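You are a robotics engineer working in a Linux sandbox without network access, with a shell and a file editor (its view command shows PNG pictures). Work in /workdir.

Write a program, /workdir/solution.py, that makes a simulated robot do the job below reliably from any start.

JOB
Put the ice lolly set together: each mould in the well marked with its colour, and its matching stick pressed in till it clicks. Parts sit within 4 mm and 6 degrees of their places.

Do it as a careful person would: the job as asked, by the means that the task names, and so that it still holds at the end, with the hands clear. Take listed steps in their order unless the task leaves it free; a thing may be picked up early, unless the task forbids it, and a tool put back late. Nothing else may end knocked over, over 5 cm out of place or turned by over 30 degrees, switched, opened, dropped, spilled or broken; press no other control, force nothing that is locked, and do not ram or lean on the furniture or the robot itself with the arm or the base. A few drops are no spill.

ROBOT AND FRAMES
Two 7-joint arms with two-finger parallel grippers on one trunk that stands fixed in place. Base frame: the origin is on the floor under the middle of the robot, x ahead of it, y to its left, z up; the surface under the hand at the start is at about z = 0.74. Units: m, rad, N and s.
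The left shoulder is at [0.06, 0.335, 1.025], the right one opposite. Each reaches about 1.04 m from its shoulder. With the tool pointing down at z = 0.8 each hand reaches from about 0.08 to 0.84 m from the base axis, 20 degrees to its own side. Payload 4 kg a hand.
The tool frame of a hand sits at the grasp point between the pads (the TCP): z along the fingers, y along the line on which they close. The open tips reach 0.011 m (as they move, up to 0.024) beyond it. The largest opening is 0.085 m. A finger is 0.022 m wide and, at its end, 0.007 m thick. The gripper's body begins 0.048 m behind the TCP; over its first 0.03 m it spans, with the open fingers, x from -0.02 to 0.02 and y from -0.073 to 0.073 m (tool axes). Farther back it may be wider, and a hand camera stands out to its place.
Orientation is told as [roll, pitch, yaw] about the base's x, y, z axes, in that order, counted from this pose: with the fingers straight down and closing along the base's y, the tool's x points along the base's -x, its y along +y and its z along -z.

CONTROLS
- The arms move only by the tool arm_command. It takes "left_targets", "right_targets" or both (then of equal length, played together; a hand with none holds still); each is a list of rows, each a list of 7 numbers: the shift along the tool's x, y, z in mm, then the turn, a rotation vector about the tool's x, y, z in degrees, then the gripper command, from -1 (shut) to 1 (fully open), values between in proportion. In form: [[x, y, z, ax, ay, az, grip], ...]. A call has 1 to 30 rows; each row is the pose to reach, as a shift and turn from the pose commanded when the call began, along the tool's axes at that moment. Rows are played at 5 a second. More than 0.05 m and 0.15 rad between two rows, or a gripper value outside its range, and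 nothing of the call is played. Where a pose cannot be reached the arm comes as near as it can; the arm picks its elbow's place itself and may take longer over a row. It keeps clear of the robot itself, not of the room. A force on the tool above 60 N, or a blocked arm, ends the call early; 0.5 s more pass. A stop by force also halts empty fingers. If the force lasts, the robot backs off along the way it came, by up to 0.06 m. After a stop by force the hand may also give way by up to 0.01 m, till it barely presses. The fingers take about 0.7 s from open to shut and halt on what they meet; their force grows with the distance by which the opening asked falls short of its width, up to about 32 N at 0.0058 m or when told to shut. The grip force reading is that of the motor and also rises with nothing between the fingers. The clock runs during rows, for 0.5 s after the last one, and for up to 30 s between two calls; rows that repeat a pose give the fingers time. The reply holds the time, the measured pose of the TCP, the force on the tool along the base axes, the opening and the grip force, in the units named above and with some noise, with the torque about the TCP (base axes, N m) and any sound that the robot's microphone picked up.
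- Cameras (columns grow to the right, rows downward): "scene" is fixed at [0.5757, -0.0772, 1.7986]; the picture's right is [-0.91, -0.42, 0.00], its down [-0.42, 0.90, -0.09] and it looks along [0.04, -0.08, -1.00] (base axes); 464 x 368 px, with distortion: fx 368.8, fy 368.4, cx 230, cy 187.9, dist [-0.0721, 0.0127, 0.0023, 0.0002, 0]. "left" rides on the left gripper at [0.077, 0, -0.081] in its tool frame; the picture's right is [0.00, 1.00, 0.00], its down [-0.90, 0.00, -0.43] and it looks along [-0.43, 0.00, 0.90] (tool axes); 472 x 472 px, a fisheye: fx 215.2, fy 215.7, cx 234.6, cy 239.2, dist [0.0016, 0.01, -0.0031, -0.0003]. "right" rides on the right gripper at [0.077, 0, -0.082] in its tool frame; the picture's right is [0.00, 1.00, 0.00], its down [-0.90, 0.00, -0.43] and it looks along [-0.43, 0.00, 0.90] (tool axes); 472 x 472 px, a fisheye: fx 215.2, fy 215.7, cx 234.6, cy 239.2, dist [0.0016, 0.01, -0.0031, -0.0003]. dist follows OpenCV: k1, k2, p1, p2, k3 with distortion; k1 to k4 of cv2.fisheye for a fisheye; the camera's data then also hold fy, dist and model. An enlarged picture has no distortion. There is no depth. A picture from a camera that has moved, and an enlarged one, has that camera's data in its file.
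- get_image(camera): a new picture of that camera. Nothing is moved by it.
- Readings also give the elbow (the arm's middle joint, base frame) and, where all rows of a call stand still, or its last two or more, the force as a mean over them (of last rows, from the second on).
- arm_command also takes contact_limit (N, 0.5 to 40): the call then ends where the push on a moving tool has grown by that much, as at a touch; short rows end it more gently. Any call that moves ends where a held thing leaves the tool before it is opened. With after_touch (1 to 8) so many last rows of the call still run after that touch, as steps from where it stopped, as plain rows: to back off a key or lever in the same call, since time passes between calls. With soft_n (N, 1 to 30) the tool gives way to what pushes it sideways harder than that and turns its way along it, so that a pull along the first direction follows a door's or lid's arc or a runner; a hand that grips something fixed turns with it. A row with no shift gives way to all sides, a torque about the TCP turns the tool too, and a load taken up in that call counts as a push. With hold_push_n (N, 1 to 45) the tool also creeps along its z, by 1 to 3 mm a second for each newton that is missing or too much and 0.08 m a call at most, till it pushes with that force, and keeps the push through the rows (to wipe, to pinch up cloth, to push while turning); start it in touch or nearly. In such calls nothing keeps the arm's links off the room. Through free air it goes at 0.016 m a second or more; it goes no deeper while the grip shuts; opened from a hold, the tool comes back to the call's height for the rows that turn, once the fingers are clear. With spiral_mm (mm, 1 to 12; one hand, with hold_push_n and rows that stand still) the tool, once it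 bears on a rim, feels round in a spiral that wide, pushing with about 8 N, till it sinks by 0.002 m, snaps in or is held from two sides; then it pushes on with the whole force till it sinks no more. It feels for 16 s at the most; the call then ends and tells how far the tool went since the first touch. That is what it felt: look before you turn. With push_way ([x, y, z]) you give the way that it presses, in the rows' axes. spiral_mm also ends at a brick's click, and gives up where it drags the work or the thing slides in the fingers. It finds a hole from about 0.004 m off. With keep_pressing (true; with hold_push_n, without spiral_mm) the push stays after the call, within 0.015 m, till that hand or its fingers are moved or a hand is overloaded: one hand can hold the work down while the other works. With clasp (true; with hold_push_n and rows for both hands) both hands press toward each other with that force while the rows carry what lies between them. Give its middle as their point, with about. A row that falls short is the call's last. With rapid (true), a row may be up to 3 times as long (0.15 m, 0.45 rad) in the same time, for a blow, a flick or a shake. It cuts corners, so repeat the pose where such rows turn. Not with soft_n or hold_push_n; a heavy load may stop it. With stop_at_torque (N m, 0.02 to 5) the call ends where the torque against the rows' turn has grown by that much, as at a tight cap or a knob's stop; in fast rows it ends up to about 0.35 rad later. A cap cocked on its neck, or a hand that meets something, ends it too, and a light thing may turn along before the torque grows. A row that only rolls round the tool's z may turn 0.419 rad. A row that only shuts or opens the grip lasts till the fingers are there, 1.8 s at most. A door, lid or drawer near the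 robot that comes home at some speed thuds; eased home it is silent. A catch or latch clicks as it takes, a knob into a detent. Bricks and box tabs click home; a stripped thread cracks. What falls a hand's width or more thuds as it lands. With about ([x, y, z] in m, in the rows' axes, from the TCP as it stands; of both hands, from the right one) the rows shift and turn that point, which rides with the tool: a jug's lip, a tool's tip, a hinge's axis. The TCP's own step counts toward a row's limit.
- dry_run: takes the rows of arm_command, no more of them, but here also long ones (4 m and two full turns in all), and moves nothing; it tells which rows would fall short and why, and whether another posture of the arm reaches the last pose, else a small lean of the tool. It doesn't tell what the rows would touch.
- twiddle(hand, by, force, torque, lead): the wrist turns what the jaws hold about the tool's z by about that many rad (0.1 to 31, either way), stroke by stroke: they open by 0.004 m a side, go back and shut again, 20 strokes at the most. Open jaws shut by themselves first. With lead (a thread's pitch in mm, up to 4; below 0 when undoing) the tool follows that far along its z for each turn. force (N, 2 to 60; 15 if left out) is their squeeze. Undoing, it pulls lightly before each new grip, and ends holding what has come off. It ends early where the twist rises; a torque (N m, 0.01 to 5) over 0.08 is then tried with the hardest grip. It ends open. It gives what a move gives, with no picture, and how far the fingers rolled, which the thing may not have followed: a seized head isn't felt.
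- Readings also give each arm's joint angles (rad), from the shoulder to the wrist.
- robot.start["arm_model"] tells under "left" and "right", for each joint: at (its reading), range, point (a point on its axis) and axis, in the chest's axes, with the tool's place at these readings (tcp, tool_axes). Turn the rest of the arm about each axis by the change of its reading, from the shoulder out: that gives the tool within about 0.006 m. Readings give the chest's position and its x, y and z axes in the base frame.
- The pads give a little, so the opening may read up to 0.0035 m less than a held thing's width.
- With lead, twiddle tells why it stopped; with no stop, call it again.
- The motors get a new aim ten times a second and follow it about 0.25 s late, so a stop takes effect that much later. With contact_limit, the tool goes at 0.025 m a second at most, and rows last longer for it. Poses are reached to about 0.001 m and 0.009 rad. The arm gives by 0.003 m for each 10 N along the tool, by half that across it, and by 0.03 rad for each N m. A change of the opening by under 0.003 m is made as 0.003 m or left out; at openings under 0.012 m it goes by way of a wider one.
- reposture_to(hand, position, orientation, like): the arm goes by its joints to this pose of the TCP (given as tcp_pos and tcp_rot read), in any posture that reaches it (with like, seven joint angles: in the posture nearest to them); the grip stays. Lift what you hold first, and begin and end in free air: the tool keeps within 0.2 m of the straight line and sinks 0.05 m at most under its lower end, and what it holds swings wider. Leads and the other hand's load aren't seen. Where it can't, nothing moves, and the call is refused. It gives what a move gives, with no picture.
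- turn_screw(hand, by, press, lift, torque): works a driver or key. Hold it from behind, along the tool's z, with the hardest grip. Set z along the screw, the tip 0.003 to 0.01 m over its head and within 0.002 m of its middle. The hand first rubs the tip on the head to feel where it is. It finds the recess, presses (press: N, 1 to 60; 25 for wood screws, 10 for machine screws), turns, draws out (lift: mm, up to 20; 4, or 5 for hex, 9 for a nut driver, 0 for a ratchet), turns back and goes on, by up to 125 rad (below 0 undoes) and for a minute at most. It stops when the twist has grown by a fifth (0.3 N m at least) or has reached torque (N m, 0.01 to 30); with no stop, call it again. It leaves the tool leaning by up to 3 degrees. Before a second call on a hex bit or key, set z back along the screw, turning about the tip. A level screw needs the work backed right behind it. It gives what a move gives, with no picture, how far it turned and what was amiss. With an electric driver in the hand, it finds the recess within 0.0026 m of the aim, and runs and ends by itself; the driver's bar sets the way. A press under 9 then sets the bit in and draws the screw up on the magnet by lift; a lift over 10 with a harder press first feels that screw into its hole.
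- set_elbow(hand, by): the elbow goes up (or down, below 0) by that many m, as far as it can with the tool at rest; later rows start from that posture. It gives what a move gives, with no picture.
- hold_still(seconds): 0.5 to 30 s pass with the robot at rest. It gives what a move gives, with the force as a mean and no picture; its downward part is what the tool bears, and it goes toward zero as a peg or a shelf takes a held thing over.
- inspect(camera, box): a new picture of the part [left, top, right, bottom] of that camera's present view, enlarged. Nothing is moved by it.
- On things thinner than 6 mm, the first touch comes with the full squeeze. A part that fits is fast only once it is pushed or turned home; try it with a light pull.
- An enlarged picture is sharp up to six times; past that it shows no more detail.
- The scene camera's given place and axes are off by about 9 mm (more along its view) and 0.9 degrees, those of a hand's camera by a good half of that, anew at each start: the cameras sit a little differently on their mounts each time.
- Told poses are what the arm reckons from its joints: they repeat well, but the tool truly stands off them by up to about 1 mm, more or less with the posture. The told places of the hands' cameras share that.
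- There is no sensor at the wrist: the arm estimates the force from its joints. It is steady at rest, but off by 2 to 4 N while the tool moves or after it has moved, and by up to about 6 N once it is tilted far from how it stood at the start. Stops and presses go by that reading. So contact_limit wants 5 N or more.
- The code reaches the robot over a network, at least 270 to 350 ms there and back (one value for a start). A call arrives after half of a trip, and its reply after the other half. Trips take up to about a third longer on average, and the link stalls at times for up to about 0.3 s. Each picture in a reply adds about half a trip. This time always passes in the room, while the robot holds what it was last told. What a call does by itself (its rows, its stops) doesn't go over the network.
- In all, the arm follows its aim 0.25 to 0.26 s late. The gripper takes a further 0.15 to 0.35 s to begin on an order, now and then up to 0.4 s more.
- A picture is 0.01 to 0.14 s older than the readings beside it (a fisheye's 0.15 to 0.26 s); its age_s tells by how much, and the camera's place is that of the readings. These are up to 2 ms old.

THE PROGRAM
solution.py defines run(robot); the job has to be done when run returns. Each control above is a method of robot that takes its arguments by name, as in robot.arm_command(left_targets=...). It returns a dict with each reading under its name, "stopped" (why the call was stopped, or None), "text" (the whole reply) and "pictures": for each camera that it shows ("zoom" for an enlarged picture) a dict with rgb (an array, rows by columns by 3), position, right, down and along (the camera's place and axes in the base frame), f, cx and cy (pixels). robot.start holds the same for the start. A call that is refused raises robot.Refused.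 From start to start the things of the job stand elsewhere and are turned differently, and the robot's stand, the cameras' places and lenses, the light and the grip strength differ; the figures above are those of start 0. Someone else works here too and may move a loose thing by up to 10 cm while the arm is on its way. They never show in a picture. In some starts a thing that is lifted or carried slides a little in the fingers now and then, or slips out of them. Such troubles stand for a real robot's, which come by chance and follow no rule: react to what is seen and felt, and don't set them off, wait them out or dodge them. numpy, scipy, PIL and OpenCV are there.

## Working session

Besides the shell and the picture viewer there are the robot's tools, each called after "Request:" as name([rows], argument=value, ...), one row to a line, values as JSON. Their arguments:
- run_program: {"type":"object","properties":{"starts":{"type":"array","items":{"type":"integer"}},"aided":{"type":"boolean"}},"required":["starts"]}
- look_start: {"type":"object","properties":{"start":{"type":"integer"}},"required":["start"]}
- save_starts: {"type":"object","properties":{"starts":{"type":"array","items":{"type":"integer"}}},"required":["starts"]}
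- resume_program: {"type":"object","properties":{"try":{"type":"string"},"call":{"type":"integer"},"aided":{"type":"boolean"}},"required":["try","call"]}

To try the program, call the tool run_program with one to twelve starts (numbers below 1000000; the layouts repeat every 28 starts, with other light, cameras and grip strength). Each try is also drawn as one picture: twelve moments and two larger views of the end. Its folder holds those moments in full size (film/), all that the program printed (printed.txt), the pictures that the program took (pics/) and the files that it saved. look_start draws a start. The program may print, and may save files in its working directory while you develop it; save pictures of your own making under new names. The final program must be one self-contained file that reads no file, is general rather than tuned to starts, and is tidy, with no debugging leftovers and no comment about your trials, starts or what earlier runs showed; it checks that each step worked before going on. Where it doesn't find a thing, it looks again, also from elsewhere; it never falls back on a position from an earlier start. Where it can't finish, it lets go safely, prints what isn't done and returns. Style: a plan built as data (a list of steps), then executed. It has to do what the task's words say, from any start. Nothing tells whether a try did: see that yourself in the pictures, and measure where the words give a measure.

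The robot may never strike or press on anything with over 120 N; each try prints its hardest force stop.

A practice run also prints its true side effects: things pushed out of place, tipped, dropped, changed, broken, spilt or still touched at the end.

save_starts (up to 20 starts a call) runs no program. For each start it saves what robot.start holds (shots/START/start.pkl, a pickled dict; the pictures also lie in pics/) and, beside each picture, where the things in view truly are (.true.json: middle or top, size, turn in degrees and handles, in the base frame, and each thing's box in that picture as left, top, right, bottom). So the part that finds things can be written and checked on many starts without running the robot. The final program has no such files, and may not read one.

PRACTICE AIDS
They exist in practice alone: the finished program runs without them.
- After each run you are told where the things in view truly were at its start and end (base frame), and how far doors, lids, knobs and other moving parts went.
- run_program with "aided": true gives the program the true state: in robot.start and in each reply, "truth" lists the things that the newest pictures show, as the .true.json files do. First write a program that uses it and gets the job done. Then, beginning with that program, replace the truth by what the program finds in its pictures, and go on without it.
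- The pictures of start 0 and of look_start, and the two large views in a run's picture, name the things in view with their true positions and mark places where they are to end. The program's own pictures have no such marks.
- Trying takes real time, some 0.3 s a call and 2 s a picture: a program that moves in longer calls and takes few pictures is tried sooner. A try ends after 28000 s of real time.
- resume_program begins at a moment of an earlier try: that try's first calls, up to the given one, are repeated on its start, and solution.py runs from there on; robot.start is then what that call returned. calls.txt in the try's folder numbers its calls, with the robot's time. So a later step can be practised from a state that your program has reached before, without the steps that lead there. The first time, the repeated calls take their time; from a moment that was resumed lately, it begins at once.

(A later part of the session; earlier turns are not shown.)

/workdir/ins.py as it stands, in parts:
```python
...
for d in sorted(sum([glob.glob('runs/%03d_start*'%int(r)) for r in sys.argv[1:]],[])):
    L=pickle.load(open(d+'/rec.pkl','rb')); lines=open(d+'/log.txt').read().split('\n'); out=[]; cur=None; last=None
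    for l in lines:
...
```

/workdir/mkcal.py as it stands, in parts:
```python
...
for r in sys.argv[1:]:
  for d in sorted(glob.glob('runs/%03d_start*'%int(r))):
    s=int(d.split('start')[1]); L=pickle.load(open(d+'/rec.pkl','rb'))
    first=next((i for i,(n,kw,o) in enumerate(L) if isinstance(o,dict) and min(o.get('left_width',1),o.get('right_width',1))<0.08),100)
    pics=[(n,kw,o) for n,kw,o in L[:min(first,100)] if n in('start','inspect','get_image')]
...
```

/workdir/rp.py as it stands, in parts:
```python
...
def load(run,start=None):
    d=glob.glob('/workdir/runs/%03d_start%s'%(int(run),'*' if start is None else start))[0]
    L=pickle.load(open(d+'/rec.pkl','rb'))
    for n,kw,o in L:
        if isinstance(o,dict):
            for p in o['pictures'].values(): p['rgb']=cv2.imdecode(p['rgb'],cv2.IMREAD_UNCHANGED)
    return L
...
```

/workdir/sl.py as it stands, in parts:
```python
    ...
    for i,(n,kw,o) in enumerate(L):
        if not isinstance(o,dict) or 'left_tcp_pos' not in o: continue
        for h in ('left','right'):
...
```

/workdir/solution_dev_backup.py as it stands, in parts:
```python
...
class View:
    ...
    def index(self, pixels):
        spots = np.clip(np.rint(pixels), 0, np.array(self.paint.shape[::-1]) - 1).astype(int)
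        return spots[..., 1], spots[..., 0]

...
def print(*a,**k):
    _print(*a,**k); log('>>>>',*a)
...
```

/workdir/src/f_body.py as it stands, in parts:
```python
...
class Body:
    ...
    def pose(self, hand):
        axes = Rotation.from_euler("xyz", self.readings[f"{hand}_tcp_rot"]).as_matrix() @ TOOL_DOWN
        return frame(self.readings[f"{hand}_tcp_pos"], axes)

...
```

Request:
run_program(starts=[471541,660710,975421,56003,857246,459802,97963,290619,210559,685036,863531,455258])

```text
start 471541: the program ran to its end; ended at 1648 s after 738 calls; force stops 0; side effects: none; picture: runs/018_start471541/film.png
truly, at the start (base frame, m): lolly stand middle [0.666, -0.167, 0.76], turned 29.0 degrees; red lolly mould middle [0.756, 0.009, 0.782], turned 4.0 degrees; orange lolly mould middle [0.62, -0.421, 0.782], turned 37.0 degrees; yellow lolly mould middle [0.406, -0.222, 0.782], turned -81.0 degrees; green lolly mould middle [0.642, 0.168, 0.782], turned -170.0 degrees; blue lolly mould middle [0.438, -0.034, 0.782], turned -121.0 degrees; purple lolly mould middle [0.666, -0.33, 0.782], turned 11.0 degrees; red lolly stick middle [0.541, -0.659, 0.76], turned -95.0 degrees; orange lolly stick middle [0.53, 0.397, 0.76], turned 54.0 degrees; yellow lolly stick middle [0.507, 0.106, 0.76], turned 139.0 degrees; green lolly stick middle [0.767, -0.478, 0.76], turned -16.0 degrees; blue lolly stick middle [0.483, -0.426, 0.76], turned 72.0 degrees; purple lolly stick middle [0.648, 0.022, 0.76], turned 109.0 degrees; stick holder middle [0.61, 0.3, 0.772], turned -90.0 degrees; stick holder middle [0.61, -0.58, 0.772], turned -90.0 degrees
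truly, at the end (base frame, m): lolly stand middle [0.666, -0.167, 0.76], turned 28.0 degrees; red lolly mould middle [0.615, -0.229, 0.786], turned 29.0 degrees; orange lolly mould middle [0.681, -0.193, 0.786], turned 28.0 degrees; yellow lolly mould middle [0.747, -0.158, 0.786], turned 28.0 degrees; green lolly mould middle [0.583, -0.171, 0.786], turned -152.0 degrees; blue lolly mould middle [0.65, -0.136, 0.786], turned -152.0 degrees; purple lolly mould middle [0.716, -0.1, 0.786], turned 28.0 degrees; red lolly stick middle [0.615, -0.229, 0.819], turned 29.0 degrees; orange lolly stick middle [0.681, -0.193, 0.819], turned 28.0 degrees; yellow lolly stick middle [0.748, -0.158, 0.819], turned 28.0 degrees; green lolly stick middle [0.583, -0.171, 0.819], turned 28.0 degrees; blue lolly stick middle [0.65, -0.136, 0.819], turned 28.0 degrees; purple lolly stick middle [0.716, -0.1, 0.819], turned 27.0 degrees; stick holder middle [0.61, -0.58, 0.772], turned -90.0 degrees
seat mould orange: the orange mould slipped out of the fingers
seat stick orange: the orange stick slipped out of the fingers
seat stick purple: the purple stick slipped out of the fingers
All moulds are in their wells, and all sticks clicked in.
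calls 739 cpu 40

start 660710: the program ran to its end; ended at 1417 s after 660 calls; force stops 0; side effects: none; picture: runs/018_start660710/film.png
truly, at the start (base frame, m): lolly stand middle [0.606, -0.125, 0.76], turned 94.0 degrees; red lolly mould middle [0.744, -0.194, 0.782], turned 73.0 degrees; orange lolly mould middle [0.65, -0.307, 0.782], turned -63.0 degrees; yellow lolly mould middle [0.517, -0.366, 0.782], turned 45.0 degrees; green lolly mould middle [0.62, 0.066, 0.782], turned -117.0 degrees; blue lolly mould middle [0.754, -0.111, 0.782], turned -99.0 degrees; purple lolly mould middle [0.456, 0.031, 0.782], turned 68.0 degrees; red lolly stick middle [0.58, -0.441, 0.76], turned 90.0 degrees; orange lolly stick middle [0.705, 0.279, 0.76], turned -90.0 degrees; yellow lolly stick middle [0.573, 0.187, 0.76], turned -84.0 degrees; green lolly stick middle [0.642, -0.643, 0.76], turned -100.0 degrees; blue lolly stick middle [0.715, -0.489, 0.76], turned 77.0 degrees; purple lolly stick middle [0.404, 0.265, 0.76], turned -88.0 degrees; stick holder middle [0.61, 0.35, 0.772], turned -90.0 degrees; stick holder middle [0.61, -0.53, 0.772], turned -90.0 degrees
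truly, at the end (base frame, m): lolly stand middle [0.607, -0.125, 0.76], turned 94.0 degrees; red lolly mould middle [0.642, -0.198, 0.786], turned 94.0 degrees; orange lolly mould middle [0.637, -0.122, 0.786], turned 94.0 degrees; yellow lolly mould middle [0.631, -0.048, 0.786], turned 94.0 degrees; green lolly mould middle [0.577, -0.203, 0.786], turned -86.0 degrees; blue lolly mould middle [0.571, -0.128, 0.786], turned -86.0 degrees; purple lolly mould middle [0.565, -0.054, 0.786], turned 95.0 degrees; red lolly stick middle [0.643, -0.198, 0.819], turned 94.0 degrees; orange lolly stick middle [0.637, -0.122, 0.819], turned 94.0 degrees; yellow lolly stick middle [0.631, -0.047, 0.819], turned 94.0 degrees; green lolly stick middle [0.577, -0.203, 0.819], turned 94.0 degrees; blue lolly stick middle [0.571, -0.129, 0.819], turned 94.0 degrees; purple lolly stick middle [0.565, -0.054, 0.819], turned 95.0 degrees; stick holder middle [0.61, -0.53, 0.772], turned -90.0 degrees
All moulds are in their wells, and all sticks clicked in.
calls 661 cpu 38

start 975421: the program ran to its end; ended at 1784 s after 805 calls; force stops 0; side effects: none; picture: runs/018_start975421/film.png
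truly, at the start (base frame, m): lolly stand middle [0.466, -0.371, 0.76], turned -110.0 degrees; red lolly mould middle [0.534, -0.187, 0.782], turned 110.0 degrees; orange lolly mould middle [0.4, -0.569, 0.782], turned 86.0 degrees; yellow lolly mould middle [0.691, -0.305, 0.782], turned -92.0 degrees; green lolly mould middle [0.623, -0.038, 0.782], turned -64.0 degrees; blue lolly mould middle [0.492, 0.069, 0.782], turned -116.0 degrees; purple lolly mould middle [0.662, -0.235, 0.782], turned 131.0 degrees; red lolly stick middle [0.7, -0.393, 0.76], turned -87.0 degrees; orange lolly stick middle [0.432, -0.114, 0.76], turned 64.0 degrees; yellow lolly stick middle [0.336, 0.094, 0.76], turned -91.0 degrees; green lolly stick middle [0.773, -0.663, 0.76], turned 20.0 degrees; blue lolly stick middle [0.672, -0.506, 0.76], turned -89.0 degrees; purple lolly stick middle [0.592, 0.313, 0.76], turned 169.0 degrees; stick holder middle [0.56, 0.2, 0.772], turned -90.0 degrees; stick holder middle [0.56, -0.68, 0.772], turned -90.0 degrees
truly, at the end (base frame, m): lolly stand middle [0.467, -0.371, 0.76], turned -110.0 degrees; red lolly mould middle [0.465, -0.29, 0.786], turned 70.0 degrees; orange lolly mould middle [0.438, -0.36, 0.786], turned 70.0 degrees; yellow lolly mould middle [0.412, -0.431, 0.786], turned -110.0 degrees; green lolly mould middle [0.526, -0.313, 0.786], turned -110.0 degrees; blue lolly mould middle [0.501, -0.383, 0.786], turned -110.0 degrees; purple lolly mould middle [0.475, -0.454, 0.786], turned -110.0 degrees; red lolly stick middle [0.465, -0.29, 0.819], turned 70.0 degrees; orange lolly stick middle [0.438, -0.36, 0.819], turned -110.0 degrees; yellow lolly stick middle [0.413, -0.43, 0.819], turned 70.0 degrees; green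 lolly stick middle [0.526, -0.313, 0.819], turned 70.0 degrees; blue lolly stick middle [0.501, -0.383, 0.819], turned -109.0 degrees; purple lolly stick middle [0.475, -0.453, 0.819], turned 70.0 degrees; stick holder middle [0.56, -0.68, 0.772], turned -90.0 degrees
seat stick blue: the blue stick slipped out of the fingers
seat stick green: the wood holder is not where it was
seat stick yellow: there is no free way for the right arm
All moulds are in their wells, and all sticks clicked in.
calls 806 cpu 54

start 56003: the program did not end by itself; ended at 36831 s after 12120 calls; force stops 0; side effects: lolly yellow on the floor; picture: runs/018_start56003/film.png
truly, at the start (base frame, m): lolly stand middle [0.724, -0.343, 0.76], turned -4.0 degrees; red lolly mould middle [0.553, -0.219, 0.782], turned -65.0 degrees; orange lolly mould middle [0.546, -0.474, 0.782], turned -178.0 degrees; yellow lolly mould middle [0.691, -0.146, 0.782], turned 126.0 degrees; green lolly mould middle [0.525, -0.289, 0.782], turned -98.0 degrees; blue lolly mould middle [0.411, -0.366, 0.782], turned -4.0 degrees; purple lolly mould middle [0.555, -0.402, 0.782], turned -10.0 degrees; red lolly stick middle [0.683, -0.522, 0.76], turned 111.0 degrees; orange lolly stick middle [0.677, -0.031, 0.76], turned 27.0 degrees; yellow lolly stick middle [0.35, 0.168, 0.76], turned -8.0 degrees; green lolly stick middle [0.365, -0.549, 0.76], turned -109.0 degrees; blue lolly stick middle [0.586, -0.822, 0.76], turned 33.0 degrees; purple lolly stick middle [0.791, 0.187, 0.76], turned -69.0 degrees; stick holder middle [0.56, 0.2, 0.772], turned -90.0 degrees; stick holder middle [0.56, -0.68, 0.772], turned -90.0 degrees
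truly, at the end (base frame, m): lolly stand middle [0.725, -0.343, 0.76], turned -5.0 degrees; red lolly mould middle [0.648, -0.367, 0.786], turned -4.0 degrees; orange lolly mould middle [0.723, -0.373, 0.786], turned 175.0 degrees; green lolly mould middle [0.654, -0.301, 0.786], turned -5.0 degrees; blue lolly mould middle [0.729, -0.307, 0.786], turned 175.0 degrees; purple lolly mould middle [0.803, -0.314, 0.786], turned -5.0 degrees; red lolly stick middle [0.091, 0.143, 0.059], turned -149.0 degrees; orange lolly stick middle [0.724, -0.373, 0.819], turned 175.0 degrees; yellow lolly stick middle [0.35, 0.168, 0.76], turned -8.0 degrees; green lolly stick middle [0.654, -0.301, 0.819], turned -5.0 degrees; blue lolly stick middle [0.729, -0.307, 0.819], turned 175.0 degrees; purple lolly stick middle [0.804, -0.314, 0.819], turned 175.0 degrees; stick holder middle [0.56, -0.68, 0.772], turned -90.0 degrees
ple: the purple stick slipped out of the fingers
seat stick green: the green stick slipped out of the fingers
seat stick yellow: the yellow mould is not in its well
seat stick orange: the orange stick slipped out of the fingers
seat stick red: the red stick slipped out of the fingers
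seat stick red: the red stick is nowhere to be seen
seat stick red: the red stick is nowhere to be seen
seat stick red: the red stick is nowhere to be seen
seat stick red: the red stick is nowhere to be seen
seat stick red: the red stick is nowhere to be seen
seat stick red: the red stick is nowhere to be seen
seat stick red: the red stick is nowhere to be seen
seat stick red: the red stick is nowhere to be seen
seat mould yellow: the yellow mould is nowhere to be seen
seat mould yellow: the yellow mould is nowhere to be seen
seat mould yellow: the yellow mould is nowhere to be seen
seat mould yellow: the yellow mould is nowhere to be seen
seat mould yellow: the yellow mould is nowhere to be seen
seat mould yellow: the yellow mould is nowhere to be seen
seat mould yellow: the yellow mould is nowhere to be seen
seat mould yellow: the yellow mould is nowhere to be seen
seat mould yellow: the yellow mould is nowhere to be seen
seat mould yellow: the yellow mould is nowhere to be seen
seat mould yellow: the yellow mould is nowhere to be seen
seat mould yellow: the yellow mould is nowhere to be seen
seat mould yellow: the yellow mould is nowhere to be seen
seat mould yellow: the yellow mould is nowhere to be seen
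seat mould yellow: the yellow mould is nowhere to be seen
seat mould yellow: the yellow mould is nowhere to be seen
seat mould yellow: the yellow mould is nowhere to be seen
seat mould yellow: the yellow mould is nowhere to be seen
seat stick yellow: the yellow mould is not in its well
seat stick red: the red stick is nowhere to be seen
seat stick red: the red stick is nowhere to be seen
seat stick red: the red stick is nowhere to be seen
seat stick red: the red stick is nowhere to be seen
seat stick red: the red stick is nowhere to be seen
seat stick red: the red stick is nowhere to be seen
seat stick red: the red stick is nowhere to be seen
seat stick red: the red stick is nowhere to be seen
seat stick red: the red stick is nowhere to be seen
seat mould yellow: the yellow mould is nowhere to be seen
seat mould yellow: the yellow mould is nowhere to be seen
seat mould yellow: the yellow mould is nowhere to be seen
seat mould yellow: the yellow mould is nowhere to be seen

start 857246: the program ran to its end; ended at 1500 s after 655 calls; force stops 0; side effects: none; picture: runs/018_start857246/film.png
truly, at the start (base frame, m): lolly stand middle [0.705, -0.087, 0.76], turned -34.0 degrees; red lolly mould middle [0.507, 0.088, 0.782], turned -126.0 degrees; orange lolly mould middle [0.581, -0.272, 0.782], turned 65.0 degrees; yellow lolly mould middle [0.604, -0.389, 0.782], turned 111.0 degrees; green lolly mould middle [0.446, 0.189, 0.782], turned 124.0 degrees; blue lolly mould middle [0.811, 0.282, 0.782], turned 7.0 degrees; purple lolly mould middle [0.471, -0.07, 0.782], turned -99.0 degrees; red lolly stick middle [0.722, -0.328, 0.76], turned 6.0 degrees; orange lolly stick middle [0.545, 0.221, 0.76], turned -122.0 degrees; yellow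 lolly stick middle [0.743, 0.432, 0.76], turned 111.0 degrees; green lolly stick middle [0.489, -0.23, 0.76], turned 130.0 degrees; blue lolly stick middle [0.451, -0.576, 0.76], turned 58.0 degrees; purple lolly stick middle [0.795, 0.141, 0.76], turned -125.0 degrees; stick holder middle [0.66, 0.35, 0.772], turned -90.0 degrees; stick holder middle [0.66, -0.53, 0.772], turned -90.0 degrees
truly, at the end (base frame, m): lolly stand middle [0.707, -0.087, 0.76], turned -34.0 degrees; red lolly mould middle [0.628, -0.071, 0.786], turned 146.0 degrees; orange lolly mould middle [0.691, -0.113, 0.786], turned -34.0 degrees; yellow lolly mould middle [0.753, -0.153, 0.786], turned 146.0 degrees; green lolly mould middle [0.665, -0.016, 0.786], turned -33.0 degrees; blue lolly mould middle [0.728, -0.057, 0.786], turned -34.0 degrees; purple lolly mould middle [0.789, -0.099, 0.786], turned -35.0 degrees; red lolly stick middle [0.629, -0.071, 0.819], turned 146.0 degrees; orange lolly stick middle [0.691, -0.113, 0.819], turned 147.0 degrees; yellow lolly stick middle [0.753, -0.153, 0.819], turned 146.0 degrees; green lolly stick middle [0.665, -0.017, 0.819], turned 147.0 degrees; blue lolly stick middle [0.728, -0.058, 0.819], turned 147.0 degrees; purple lolly stick middle [0.79, -0.099, 0.819], turned -35.0 degrees
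All moulds are in their wells, and all sticks clicked in.
calls 656 cpu 36

start 459802: the program ran to its end; ended at 1672 s after 713 calls; force stops 0; side effects: none; picture: runs/018_start459802/film.png
truly, at the start (base frame, m): lolly stand middle [0.669, -0.172, 0.76], turned -76.0 degrees; red lolly mould middle [0.428, -0.155, 0.782], turned -139.0 degrees; orange lolly mould middle [0.755, -0.547, 0.782], turned 127.0 degrees; yellow lolly mould middle [0.451, -0.429, 0.782], turned -106.0 degrees; green lolly mould middle [0.728, -0.362, 0.782], turned 32.0 degrees; blue lolly mould middle [0.584, 0.09, 0.782], turned -178.0 degrees; purple lolly mould middle [0.376, -0.492, 0.782], turned 112.0 degrees; red lolly stick middle [0.588, -0.454, 0.76], turned -74.0 degrees; orange lolly stick middle [0.76, 0.049, 0.76], turned 27.0 degrees; yellow lolly stick middle [0.416, -0.058, 0.76], turned -83.0 degrees; green lolly stick middle [0.486, -0.606, 0.8], turned 53.0 degrees; blue lolly stick middle [0.813, -0.682, 0.76], turned 109.0 degrees; purple lolly stick middle [0.446, 0.252, 0.76], turned 162.0 degrees; stick holder middle [0.584, -0.608, 0.772], turned -84.0 degrees; stick holder middle [0.61, 0.25, 0.772], turned -90.0 degrees
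truly, at the end (base frame, m): lolly stand middle [0.67, -0.173, 0.76], turned -76.0 degrees; red lolly mould middle [0.623, -0.108, 0.786], turned -76.0 degrees; orange lolly mould middle [0.64, -0.18, 0.786], turned -76.0 degrees; yellow lolly mould middle [0.658, -0.253, 0.786], turned -76.0 degrees; green lolly mould middle [0.686, -0.092, 0.786], turned 104.0 degrees; blue lolly mould middle [0.705, -0.165, 0.786], turned 104.0 degrees; purple lolly mould middle [0.723, -0.237, 0.786], turned -76.0 degrees; red lolly stick middle [0.623, -0.107, 0.819], turned 104.0 degrees; orange lolly stick middle [0.64, -0.181, 0.819], turned 104.0 degrees; yellow lolly stick middle [0.658, -0.253, 0.819], turned 104.0 degrees; green lolly stick middle [0.686, -0.092, 0.819], turned 104.0 degrees; blue lolly stick middle [0.705, -0.166, 0.819], turned 104.0 degrees; purple lolly stick middle [0.723, -0.238, 0.819], turned 104.0 degrees; stick holder middle [0.584, -0.61, 0.772], turned -83.0 degrees
seat mould purple: the right hand was stopped: stopped in row 25 (right hand): the held thing left the tool; the commanded pose is now the measured one
seat mould purple: the purple mould slipped out of the fingers
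seat stick blue: the blue stick slipped out of the fingers
seat stick blue: the blue stick slipped out of the fingers
All moulds are in their wells, and all sticks clicked in.
calls 714 cpu 41

start 97963: the program ran to its end; ended at 1309 s after 635 calls; force stops 0; side effects: none; picture: runs/018_start97963/film.png
truly, at the start (base frame, m): lolly stand middle [0.423, -0.109, 0.76], turned -120.0 degrees; red lolly mould middle [0.707, -0.024, 0.782], turned -153.0 degrees; orange lolly mould middle [0.334, -0.394, 0.782], turned -104.0 degrees; yellow lolly mould middle [0.508, 0.071, 0.782], turned 104.0 degrees; green lolly mould middle [0.62, -0.017, 0.782], turned 26.0 degrees; blue lolly mould middle [0.713, 0.265, 0.782], turned 88.0 degrees; purple lolly mould middle [0.466, -0.297, 0.782], turned -98.0 degrees; red lolly stick middle [0.707, -0.264, 0.76], turned 31.0 degrees; orange lolly stick middle [0.611, 0.186, 0.76], turned -84.0 degrees; yellow lolly stick middle [0.566, 0.303, 0.8], turned -112.0 degrees; green lolly stick middle [0.42, -0.535, 0.76], turned -154.0 degrees; blue lolly stick middle [0.566, -0.35, 0.76], turned -105.0 degrees; purple lolly stick middle [0.555, 0.461, 0.76], turned -48.0 degrees; stick holder middle [0.572, 0.341, 0.772], turned -89.0 degrees
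truly, at the end (base frame, m): lolly stand middle [0.423, -0.11, 0.76], turned -120.0 degrees; red lolly mould middle [0.434, -0.03, 0.786], turned 60.0 degrees; orange lolly mould middle [0.396, -0.095, 0.786], turned -120.0 degrees; yellow lolly mould middle [0.359, -0.16, 0.786], turned 60.0 degrees; green lolly mould middle [0.491, -0.063, 0.786], turned -119.0 degrees; blue lolly mould middle [0.454, -0.128, 0.786], turned 60.0 degrees; purple lolly mould middle [0.417, -0.193, 0.786], turned -120.0 degrees; red lolly stick middle [0.434, -0.03, 0.819], turned 60.0 degrees; orange lolly stick middle [0.396, -0.095, 0.819], turned 61.0 degrees; yellow lolly stick middle [0.358, -0.161, 0.819], turned -120.0 degrees; green lolly stick middle [0.491, -0.063, 0.819], turned 61.0 degrees; blue lolly stick middle [0.453, -0.129, 0.819], turned 60.0 degrees; purple lolly stick middle [0.417, -0.194, 0.819], turned 61.0 degrees; stick holder middle [0.56, -0.53, 0.772], turned -90.0 degrees
seat stick blue: the blue stick slipped out of the fingers
All moulds are in their wells, and all sticks clicked in.
calls 636 cpu 36

start 290619: the program ran to its end; ended at 1916 s after 875 calls; force stops 0; side effects: none; picture: runs/018_start290619/film.png
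truly, at the start (base frame, m): lolly stand middle [0.598, -0.138, 0.76], turned -89.0 degrees; red lolly mould middle [0.44, -0.203, 0.782], turned -52.0 degrees; orange lolly mould middle [0.465, -0.124, 0.782], turned 121.0 degrees; yellow lolly mould middle [0.441, -0.319, 0.782], turned -54.0 degrees; green lolly mould middle [0.358, 0.056, 0.782], turned -47.0 degrees; blue lolly mould middle [0.735, -0.205, 0.782], turned -118.0 degrees; purple lolly mould middle [0.617, -0.316, 0.782], turned -110.0 degrees; red lolly stick middle [0.792, -0.556, 0.76], turned 179.0 degrees; orange lolly stick middle [0.809, 0.323, 0.76], turned 30.0 degrees; yellow lolly stick middle [0.498, 0.065, 0.76], turned 15.0 degrees; green lolly stick middle [0.532, -0.403, 0.76], turned 88.0 degrees; blue lolly stick middle [0.659, -0.489, 0.76], turned -59.0 degrees; purple lolly stick middle [0.609, 0.178, 0.76], turned 101.0 degrees; stick holder middle [0.61, -0.58, 0.772], turned -90.0 degrees; stick holder middle [0.693, 0.334, 0.772], turned -122.0 degrees
truly, at the end (base frame, m): lolly stand middle [0.6, -0.137, 0.76], turned -89.0 degrees; red lolly mould middle [0.569, -0.063, 0.786], turned -88.0 degrees; orange lolly mould middle [0.57, -0.138, 0.786], turned 91.0 degrees; yellow lolly mould middle [0.572, -0.213, 0.786], turned -89.0 degrees; green lolly mould middle [0.635, -0.061, 0.786], turned -89.0 degrees; blue lolly mould middle [0.637, -0.137, 0.786], turned -89.0 degrees; purple lolly mould middle [0.638, -0.212, 0.786], turned -88.0 degrees; red lolly stick middle [0.569, -0.063, 0.819], turned 92.0 degrees; orange lolly stick middle [0.57, -0.139, 0.819], turned 91.0 degrees; yellow lolly stick middle [0.572, -0.213, 0.819], turned 91.0 degrees; green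 lolly stick middle [0.635, -0.061, 0.819], turned 92.0 degrees; blue lolly stick middle [0.637, -0.138, 0.819], turned 91.0 degrees; purple lolly stick middle [0.638, -0.212, 0.819], turned 92.0 degrees; stick holder middle [0.61, -0.58, 0.772], turned -90.0 degrees
seat stick purple: the purple stick slipped out of the fingers
seat stick purple: the purple stick slipped out of the fingers
seat stick blue: the blue stick slipped out of the fingers
seat stick blue: the blue stick slipped out of the fingers
seat stick green: the green stick slipped out of the fingers
All moulds are in their wells, and all sticks clicked in.
calls 876 cpu 55

start 210559: the program ran to its end; ended at 1539 s after 683 calls; force stops 0; side effects: none; picture: runs/018_start210559/film.png
truly, at the start (base frame, m): lolly stand middle [0.654, -0.067, 0.76], turned -11.0 degrees; red lolly mould middle [0.633, 0.162, 0.782], turned 134.0 degrees; orange lolly mould middle [0.642, -0.205, 0.782], turned 155.0 degrees; yellow lolly mould middle [0.646, -0.335, 0.782], turned -5.0 degrees; green lolly mould middle [0.529, 0.176, 0.782], turned 111.0 degrees; blue lolly mould middle [0.438, -0.098, 0.782], turned 132.0 degrees; purple lolly mould middle [0.374, -0.356, 0.782], turned 102.0 degrees; red lolly stick middle [0.792, -0.448, 0.76], turned 7.0 degrees; orange lolly stick middle [0.738, 0.133, 0.76], turned 167.0 degrees; yellow lolly stick middle [0.576, 0.285, 0.76], turned -110.0 degrees; green lolly stick middle [0.812, -0.298, 0.76], turned 13.0 degrees; blue lolly stick middle [0.533, -0.223, 0.76], turned 177.0 degrees; purple lolly stick middle [0.723, 0.205, 0.76], turned -178.0 degrees; stick holder middle [0.56, -0.48, 0.772], turned -90.0 degrees
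truly, at the end (base frame, m): lolly stand middle [0.656, -0.067, 0.76], turned -11.0 degrees; red lolly mould middle [0.577, -0.081, 0.786], turned 169.0 degrees; orange lolly mould middle [0.65, -0.097, 0.786], turned 168.0 degrees; yellow lolly mould middle [0.724, -0.112, 0.786], turned -11.0 degrees; green lolly mould middle [0.59, -0.017, 0.786], turned -11.0 degrees; blue lolly mould middle [0.663, -0.032, 0.786], turned -11.0 degrees; purple lolly mould middle [0.737, -0.046, 0.786], turned -11.0 degrees; red lolly stick middle [0.577, -0.081, 0.819], turned 169.0 degrees; orange lolly stick middle [0.651, -0.097, 0.819], turned 168.0 degrees; yellow lolly stick middle [0.724, -0.112, 0.819], turned 168.0 degrees; green lolly stick middle [0.59, -0.017, 0.819], turned -11.0 degrees; blue lolly stick middle [0.664, -0.032, 0.819], turned 169.0 degrees; purple lolly stick middle [0.738, -0.046, 0.819], turned 169.0 degrees; stick holder middle [0.56, -0.48, 0.772], turned -90.0 degrees; stick holder middle [0.56, 0.4, 0.772], turned -90.0 degrees
All moulds are in their wells, and all sticks clicked in.
calls 684 cpu 41

start 685036: the program ran to its end; ended at 1526 s after 710 calls; force stops 0; side effects: none; picture: runs/018_start685036/film.png
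truly, at the start (base frame, m): lolly stand middle [0.423, -0.18, 0.76], turned -23.0 degrees; red lolly mould middle [0.39, -0.005, 0.782], turned 141.0 degrees; orange lolly mould middle [0.71, -0.465, 0.782], turned -172.0 degrees; yellow lolly mould middle [0.773, -0.253, 0.782], turned 137.0 degrees; green lolly mould middle [0.586, 0.085, 0.782], turned -130.0 degrees; blue lolly mould middle [0.702, 0.064, 0.782], turned -45.0 degrees; purple lolly mould middle [0.64, -0.194, 0.782], turned 178.0 degrees; red lolly stick middle [0.641, -0.308, 0.76], turned 33.0 degrees; orange lolly stick middle [0.697, 0.307, 0.76], turned -15.0 degrees; yellow lolly stick middle [0.481, 0.003, 0.76], turned 6.0 degrees; green lolly stick middle [0.473, -0.588, 0.76], turned -135.0 degrees; blue lolly stick middle [0.476, -0.359, 0.76], turned -86.0 degrees; purple lolly stick middle [0.545, 0.316, 0.799], turned -8.0 degrees; stick holder middle [0.567, 0.281, 0.772], turned -82.0 degrees; stick holder middle [0.588, -0.555, 0.772], turned -88.0 degrees
truly, at the end (base frame, m): lolly stand middle [0.423, -0.181, 0.76], turned -23.0 degrees; red lolly mould middle [0.342, -0.178, 0.786], turned 157.0 degrees; orange lolly mould middle [0.412, -0.209, 0.786], turned -23.0 degrees; yellow lolly mould middle [0.481, -0.238, 0.786], turned -23.0 degrees; green lolly mould middle [0.369, -0.118, 0.786], turned 157.0 degrees; blue lolly mould middle [0.438, -0.148, 0.786], turned -23.0 degrees; purple lolly mould middle [0.507, -0.177, 0.786], turned 157.0 degrees; red lolly stick middle [0.343, -0.178, 0.819], turned -24.0 degrees; orange lolly stick middle [0.412, -0.209, 0.819], turned -23.0 degrees; yellow lolly stick middle [0.481, -0.238, 0.819], turned 157.0 degrees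; green lolly stick middle [0.369, -0.118, 0.819], turned -23.0 degrees; blue lolly stick middle [0.439, -0.148, 0.819], turned -23.0 degrees; purple lolly stick middle [0.508, -0.178, 0.819], turned 157.0 degrees; stick holder middle [0.588, -0.555, 0.772], turned -88.0 degrees
seat stick orange: the purple stick is not where it was
seat stick purple: the purple stick is not where it was
seat stick purple: the fingers did not close on the purple stick
All moulds are in their wells, and all sticks clicked in.
calls 711 cpu 50

start 863531: the program ran to its end; ended at 1329 s after 621 calls; force stops 0; side effects: none; picture: runs/018_start863531/film.png
truly, at the start (base frame, m): lolly stand middle [0.561, 0.006, 0.76], turned 179.0 degrees; red lolly mould middle [0.457, -0.182, 0.782], turned 129.0 degrees; orange lolly mould middle [0.623, -0.327, 0.782], turned -66.0 degrees; yellow lolly mould middle [0.441, -0.409, 0.782], turned 156.0 degrees; green lolly mould middle [0.749, 0.114, 0.782], turned 22.0 degrees; blue lolly mould middle [0.423, 0.236, 0.782], turned -72.0 degrees; purple lolly mould middle [0.388, -0.291, 0.782], turned 147.0 degrees; red lolly stick middle [0.573, -0.207, 0.76], turned -100.0 degrees; orange lolly stick middle [0.798, 0.423, 0.76], turned 78.0 degrees; yellow lolly stick middle [0.598, 0.151, 0.76], turned -22.0 degrees; green lolly stick middle [0.622, -0.498, 0.8], turned 5.0 degrees; blue lolly stick middle [0.8, -0.234, 0.76], turned -170.0 degrees; purple lolly stick middle [0.495, 0.508, 0.76], turned -145.0 degrees; stick holder middle [0.61, 0.4, 0.772], turned -90.0 degrees
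truly, at the end (base frame, m): lolly stand middle [0.562, 0.006, 0.76], turned 179.0 degrees; red lolly mould middle [0.638, 0.033, 0.786], turned 179.0 degrees; orange lolly mould middle [0.563, 0.035, 0.786], turned 179.0 degrees; yellow lolly mould middle [0.488, 0.038, 0.786], turned 179.0 degrees; green lolly mould middle [0.636, -0.033, 0.786], turned -1.0 degrees; blue lolly mould middle [0.562, -0.03, 0.786], turned 179.0 degrees; purple lolly mould middle [0.486, -0.029, 0.786], turned 179.0 degrees; red lolly stick middle [0.639, 0.033, 0.819], turned -1.0 degrees; orange lolly stick middle [0.564, 0.035, 0.819], turned 179.0 degrees; yellow lolly stick middle [0.488, 0.038, 0.819], turned -2.0 degrees; green lolly stick middle [0.637, -0.033, 0.819], turned 179.0 degrees; blue lolly stick middle [0.563, -0.03, 0.819], turned 179.0 degrees; purple lolly stick middle [0.486, -0.029, 0.819], turned -1.0 degrees
seat stick orange: the orange stick slipped out of the fingers
All moulds are in their wells, and all sticks clicked in.
calls 622 cpu 36

start 455258: the program ran to its end; ended at 1271 s after 576 calls; force stops 0; side effects: none; picture: runs/018_start455258/film.png
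truly, at the start (base frame, m): lolly stand middle [0.695, -0.128, 0.76], turned 87.0 degrees; red lolly mould middle [0.567, -0.007, 0.782], turned 12.0 degrees; orange lolly mould middle [0.505, -0.238, 0.782], turned 11.0 degrees; yellow lolly mould middle [0.484, -0.151, 0.782], turned -56.0 degrees; green lolly mould middle [0.621, 0.219, 0.782], turned -76.0 degrees; blue lolly mould middle [0.766, 0.196, 0.782], turned 114.0 degrees; purple lolly mould middle [0.563, -0.139, 0.782], turned -45.0 degrees; red lolly stick middle [0.515, -0.341, 0.76], turned 91.0 degrees; orange lolly stick middle [0.516, 0.316, 0.76], turned 104.0 degrees; yellow lolly stick middle [0.456, 0.202, 0.76], turned -4.0 degrees; green lolly stick middle [0.482, -0.62, 0.76], turned -90.0 degrees; blue lolly stick middle [0.357, -0.387, 0.76], turned 92.0 degrees; purple lolly stick middle [0.349, 0.01, 0.76], turned 25.0 degrees; stick holder middle [0.499, 0.386, 0.772], turned -80.0 degrees; stick holder middle [0.56, -0.53, 0.772], turned -90.0 degrees
truly, at the end (base frame, m): lolly stand middle [0.696, -0.128, 0.76], turned 87.0 degrees; red lolly mould middle [0.722, -0.205, 0.786], turned 87.0 degrees; orange lolly mould middle [0.726, -0.129, 0.786], turned 87.0 degrees; yellow lolly mould middle [0.73, -0.054, 0.786], turned -93.0 degrees; green lolly mould middle [0.656, -0.201, 0.786], turned -93.0 degrees; blue lolly mould middle [0.66, -0.127, 0.786], turned 87.0 degrees; purple lolly mould middle [0.664, -0.052, 0.786], turned -93.0 degrees; red lolly stick middle [0.722, -0.205, 0.819], turned -93.0 degrees; orange lolly stick middle [0.726, -0.13, 0.819], turned 87.0 degrees; yellow lolly stick middle [0.73, -0.054, 0.819], turned 87.0 degrees; green lolly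 stick middle [0.656, -0.201, 0.819], turned 87.0 degrees; blue lolly stick middle [0.66, -0.127, 0.819], turned 87.0 degrees; purple lolly stick middle [0.664, -0.051, 0.819], turned 87.0 degrees; stick holder middle [0.56, -0.53, 0.772], turned -90.0 degrees; stick holder middle [0.499, 0.386, 0.772], turned -80.0 degrees
seat stick red: the red stick slipped out of the fingers
All moulds are in their wells, and all sticks clicked in.
calls 577 cpu 31
```

```bash
cd /workdir; ls -la runs/018_start56003 | head -20; head -c 1500 runs/018_start56003/printed.txt; wc -l runs/018_start56003/calls.txt; grep -n -E "left the tool|thud" runs/018_start56003/calls.txt | cut -c1-260 | head -20; sed -n 1,5p runs/018_start56003/calls.txt | cut -c1-300
```

```text
total 1688
drwxr-xr-x  4 agent agent    4096 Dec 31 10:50 .
drwxr-xr-x 56 agent agent    4096 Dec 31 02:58 ..
-rw-r--r--  1 agent agent  321022 Jan  1  1970 calls.txt
drwxr-xr-x  2 agent agent    4096 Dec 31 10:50 film
-rw-r--r--  1 agent agent 1136054 Jan  1  1970 film.png
drwxr-xr-x  2 agent agent  143360 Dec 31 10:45 pics
-rw-r--r--  1 agent agent    3724 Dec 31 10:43 printed.txt
-rw-r--r--  1 agent agent  102277 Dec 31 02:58 solution.py
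seat mould yellow: the yellow mould slipped out of the fingers
seat mould yellow: the yellow mould is caught on something
seat mould yellow: the left hand was stopped: stopped in row 19 (left hand): the held thing left the tool; the commanded pose is now the measured one
seat mould yellow: the yellow mould slipped out of the fingers
seat mould yellow: the yellow mould is nowhere to be seen
seat mould yellow: the yellow mould is nowhere to be seen
seat mould yellow: the yellow mould is nowhere to be seen
seat mould yellow: the yellow mould is nowhere to be seen
seat mould yellow: the yellow mould is nowhere to be seen
seat mould yellow: the yellow mould is nowhere to be seen
seat mould yellow: the yellow mould is nowhere to be seen
seat mould yellow: the yellow mould is nowhere to be seen
seat mould yellow: the yellow mould is nowhere to be seen
seat mould yellow: the yellow mould is nowhere to be seen
seat mould yellow: the yellow mould is nowhere to be seen
seat mould yellow: the yellow mould is nowhere to be seen
seat mould yellow: the yellow mould is nowhere to be seen
seat mould yellow: the yellow mould is nowhere to be seen
seat stick purple: the purple stick slipped out of the fingers
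seat stick purple: the purple stick slipped out of the fingers
seat stick green: the green stick slipped out of the fingers
seat stick yellow: the yellow mould is not in its well
seat stick orange: the orange stick slipped out of the fingers
seat stick red: the red stick slipped out of the12120 runs/018_start56003/calls.txt
1 3.3 s arm_command
2 5.5 s reposture_to
3 7.8 s reposture_to
4 10.1 s reposture_to
5 11.7 s arm_command
```

```bash
cd /workdir; cat > dr.py <<'EOF'
"""dr.py RUN..: aided drops: where released, how high, where it came to rest"""
import sys,pickle,glob,numpy as np
np.set_printoptions(precision=3,suppress=True)
for r in sys.argv[1:]:
  for d in sorted(glob.glob('runs/%03d_start*'%int(r))):
    try: L=pickle.load(open(d+'/rec.pkl','rb'))
    except Exception: continue
    log=open(d+'/log.txt').read().split('\n')
    for l in log:
        if 'slipped' not in l: continue
        i=int(l[1:l.index(']')]); col,kind=l.split('the ')[1].split()[:2]
        j=i
        while not isinstance(L[j][2],dict) or 'left_tcp_pos' not in L[j][2]: j-=1
        o=L[j][2]; h='left' if o['left_width']<0.002 else 'right'; p=np.array(o[h+'_tcp_pos'])
        seen=[t for n,kw,q in L[i:i+25] if isinstance(q,dict) for t in q.get('truth',[]) if t['name']=='%s lolly %s'%(col,kind)]
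        if seen:
            c=np.array(seen[min(3,len(seen)-1)]['centre']); print(d[5:],i,kind,'tcp',p,'rest',c,'tilt',seen[-1]['tilt'],'ran %.3f'%np.linalg.norm((c-p)[:2]))
        else: print(d[5:],i,kind,'tcp',p)
EOF
python3 dr.py 14 16 17 18
```

```text
014_start7 630 stick tcp [0.514 0.079 1.042] rest [ 0.307 -0.091  0.76 ] tilt 106 ran 0.267
014_start7 742 stick tcp [ 0.789 -0.584  0.813] rest [ 0.781 -0.564  0.76 ] tilt 106 ran 0.021
016_start13 116 mould tcp [ 0.655 -0.228  0.968] rest [ 0.752 -0.292  0.751] tilt 87 ran 0.116
016_start13 480 stick tcp [0.303 0.096 0.937] rest [0.364 0.091 0.76 ] tilt 106 ran 0.061
016_start14 380 stick tcp [ 0.785 -0.693  0.911] rest [ 0.734 -0.714  0.76 ] tilt 106 ran 0.055
016_start14 484 stick tcp [ 0.458 -0.293  0.811] rest [ 0.44  -0.268  0.76 ] tilt 106 ran 0.031
016_start6 293 stick tcp [0.452 0.156 0.813] rest [0.447 0.184 0.76 ] tilt 106 ran 0.029
016_start6 462 stick tcp [0.33  0.619 1.08 ] rest [ 0.532 -0.349  0.76 ] tilt 106 ran 0.989
016_start6 886 stick tcp [0.33 0.62 1.08] rest [ 0.559 -0.354  0.76 ] tilt 106 ran 1.001
016_start6 1109 stick tcp [0.33 0.62 1.08] rest [ 0.473 -0.195  0.76 ] tilt 106 ran 0.827
017_start164802 342 stick tcp [0.559 0.143 0.797] rest [0.591 0.162 0.76 ] tilt 106 ran 0.037
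017_start164802 378 stick tcp [0.57  0.096 0.945] rest [0.332 0.26  0.76 ] tilt 106 ran 0.289
017_start164802 443 stick tcp [0.462 0.187 0.992] rest [0.457 0.142 0.76 ] tilt 4 ran 0.045
017_start164802 505 stick tcp [ 0.561 -0.44   0.911] rest [ 0.545 -0.449  0.76 ] tilt 106 ran 0.018
017_start164802 527 stick tcp [ 0.577 -0.445  0.806] rest [ 0.554 -0.451  0.76 ] tilt 106 ran 0.024
017_start164802 551 stick tcp [ 0.587 -0.445  0.923] rest [ 0.55  -0.443  0.76 ] tilt 104 ran 0.037
017_start164802 577 stick tcp [ 0.477 -0.336  0.934] rest [ 0.502 -0.385  0.76 ] tilt 106 ran 0.055
017_start164802 602 stick tcp [ 0.475 -0.349  0.798] rest [ 0.5   -0.383  0.76 ] tilt 106 ran 0.042
017_start164802 716 stick tcp [0.438 0.165 0.996] rest [0.441 0.15  0.763] tilt 68 ran 0.016
017_start192159 378 stick tcp [ 0.739 -0.492  0.887] rest [ 0.71  -0.448  0.76 ] tilt 106 ran 0.053
017_start192159 547 stick tcp [ 0.475 -0.421  0.984] rest [ 0.596 -0.582  0.76 ] tilt 106 ran 0.202
017_start219516 361 stick tcp [ 0.714 -0.727  0.956] rest [ 0.572 -0.755  0.76 ] tilt 106 ran 0.145
017_start28017 237 mould tcp [ 0.595 -0.255  0.861] rest [ 0.609 -0.258  0.782] tilt 0 ran 0.015
017_start8 159 mould tcp [0.455 0.149 0.997] rest [0.422 0.252 0.751] tilt 87 ran 0.108
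017_start82731 381 stick tcp [0.409 0.076 0.987] rest [0.368 0.188 0.772] tilt 115 ran 0.119
018_start290619 313 stick tcp [0.484 0.199 1.078]
018_start290619 338 stick tcp [ 0.409 -0.2    0.872]
018_start290619 448 stick tcp [0.398 0.254 0.803]
018_start290619 476 stick tcp [0.519 0.198 0.968]
018_start290619 573 stick tcp [ 0.408 -0.213  0.979]
018_start455258 394 stick tcp [0.539 0.119 0.938]
018_start459802 131 mould tcp [ 0.519 -0.479  1.01 ]
018_start459802 419 stick tcp [ 0.785 -0.691  0.949]
018_start459802 451 stick tcp [ 0.398 -0.413  0.799]
018_start471541 248 mould tcp [ 0.608 -0.43   1.   ]
018_start471541 444 stick tcp [0.348 0.292 0.815]
018_start471541 582 stick tcp [0.509 0.123 1.026]
018_start863531 510 stick tcp [0.453 0.213 0.949]
018_start975421 370 stick tcp [ 0.635 -0.506  0.886]
018_start97963 421 stick tcp [ 0.52  -0.34   0.934]
```

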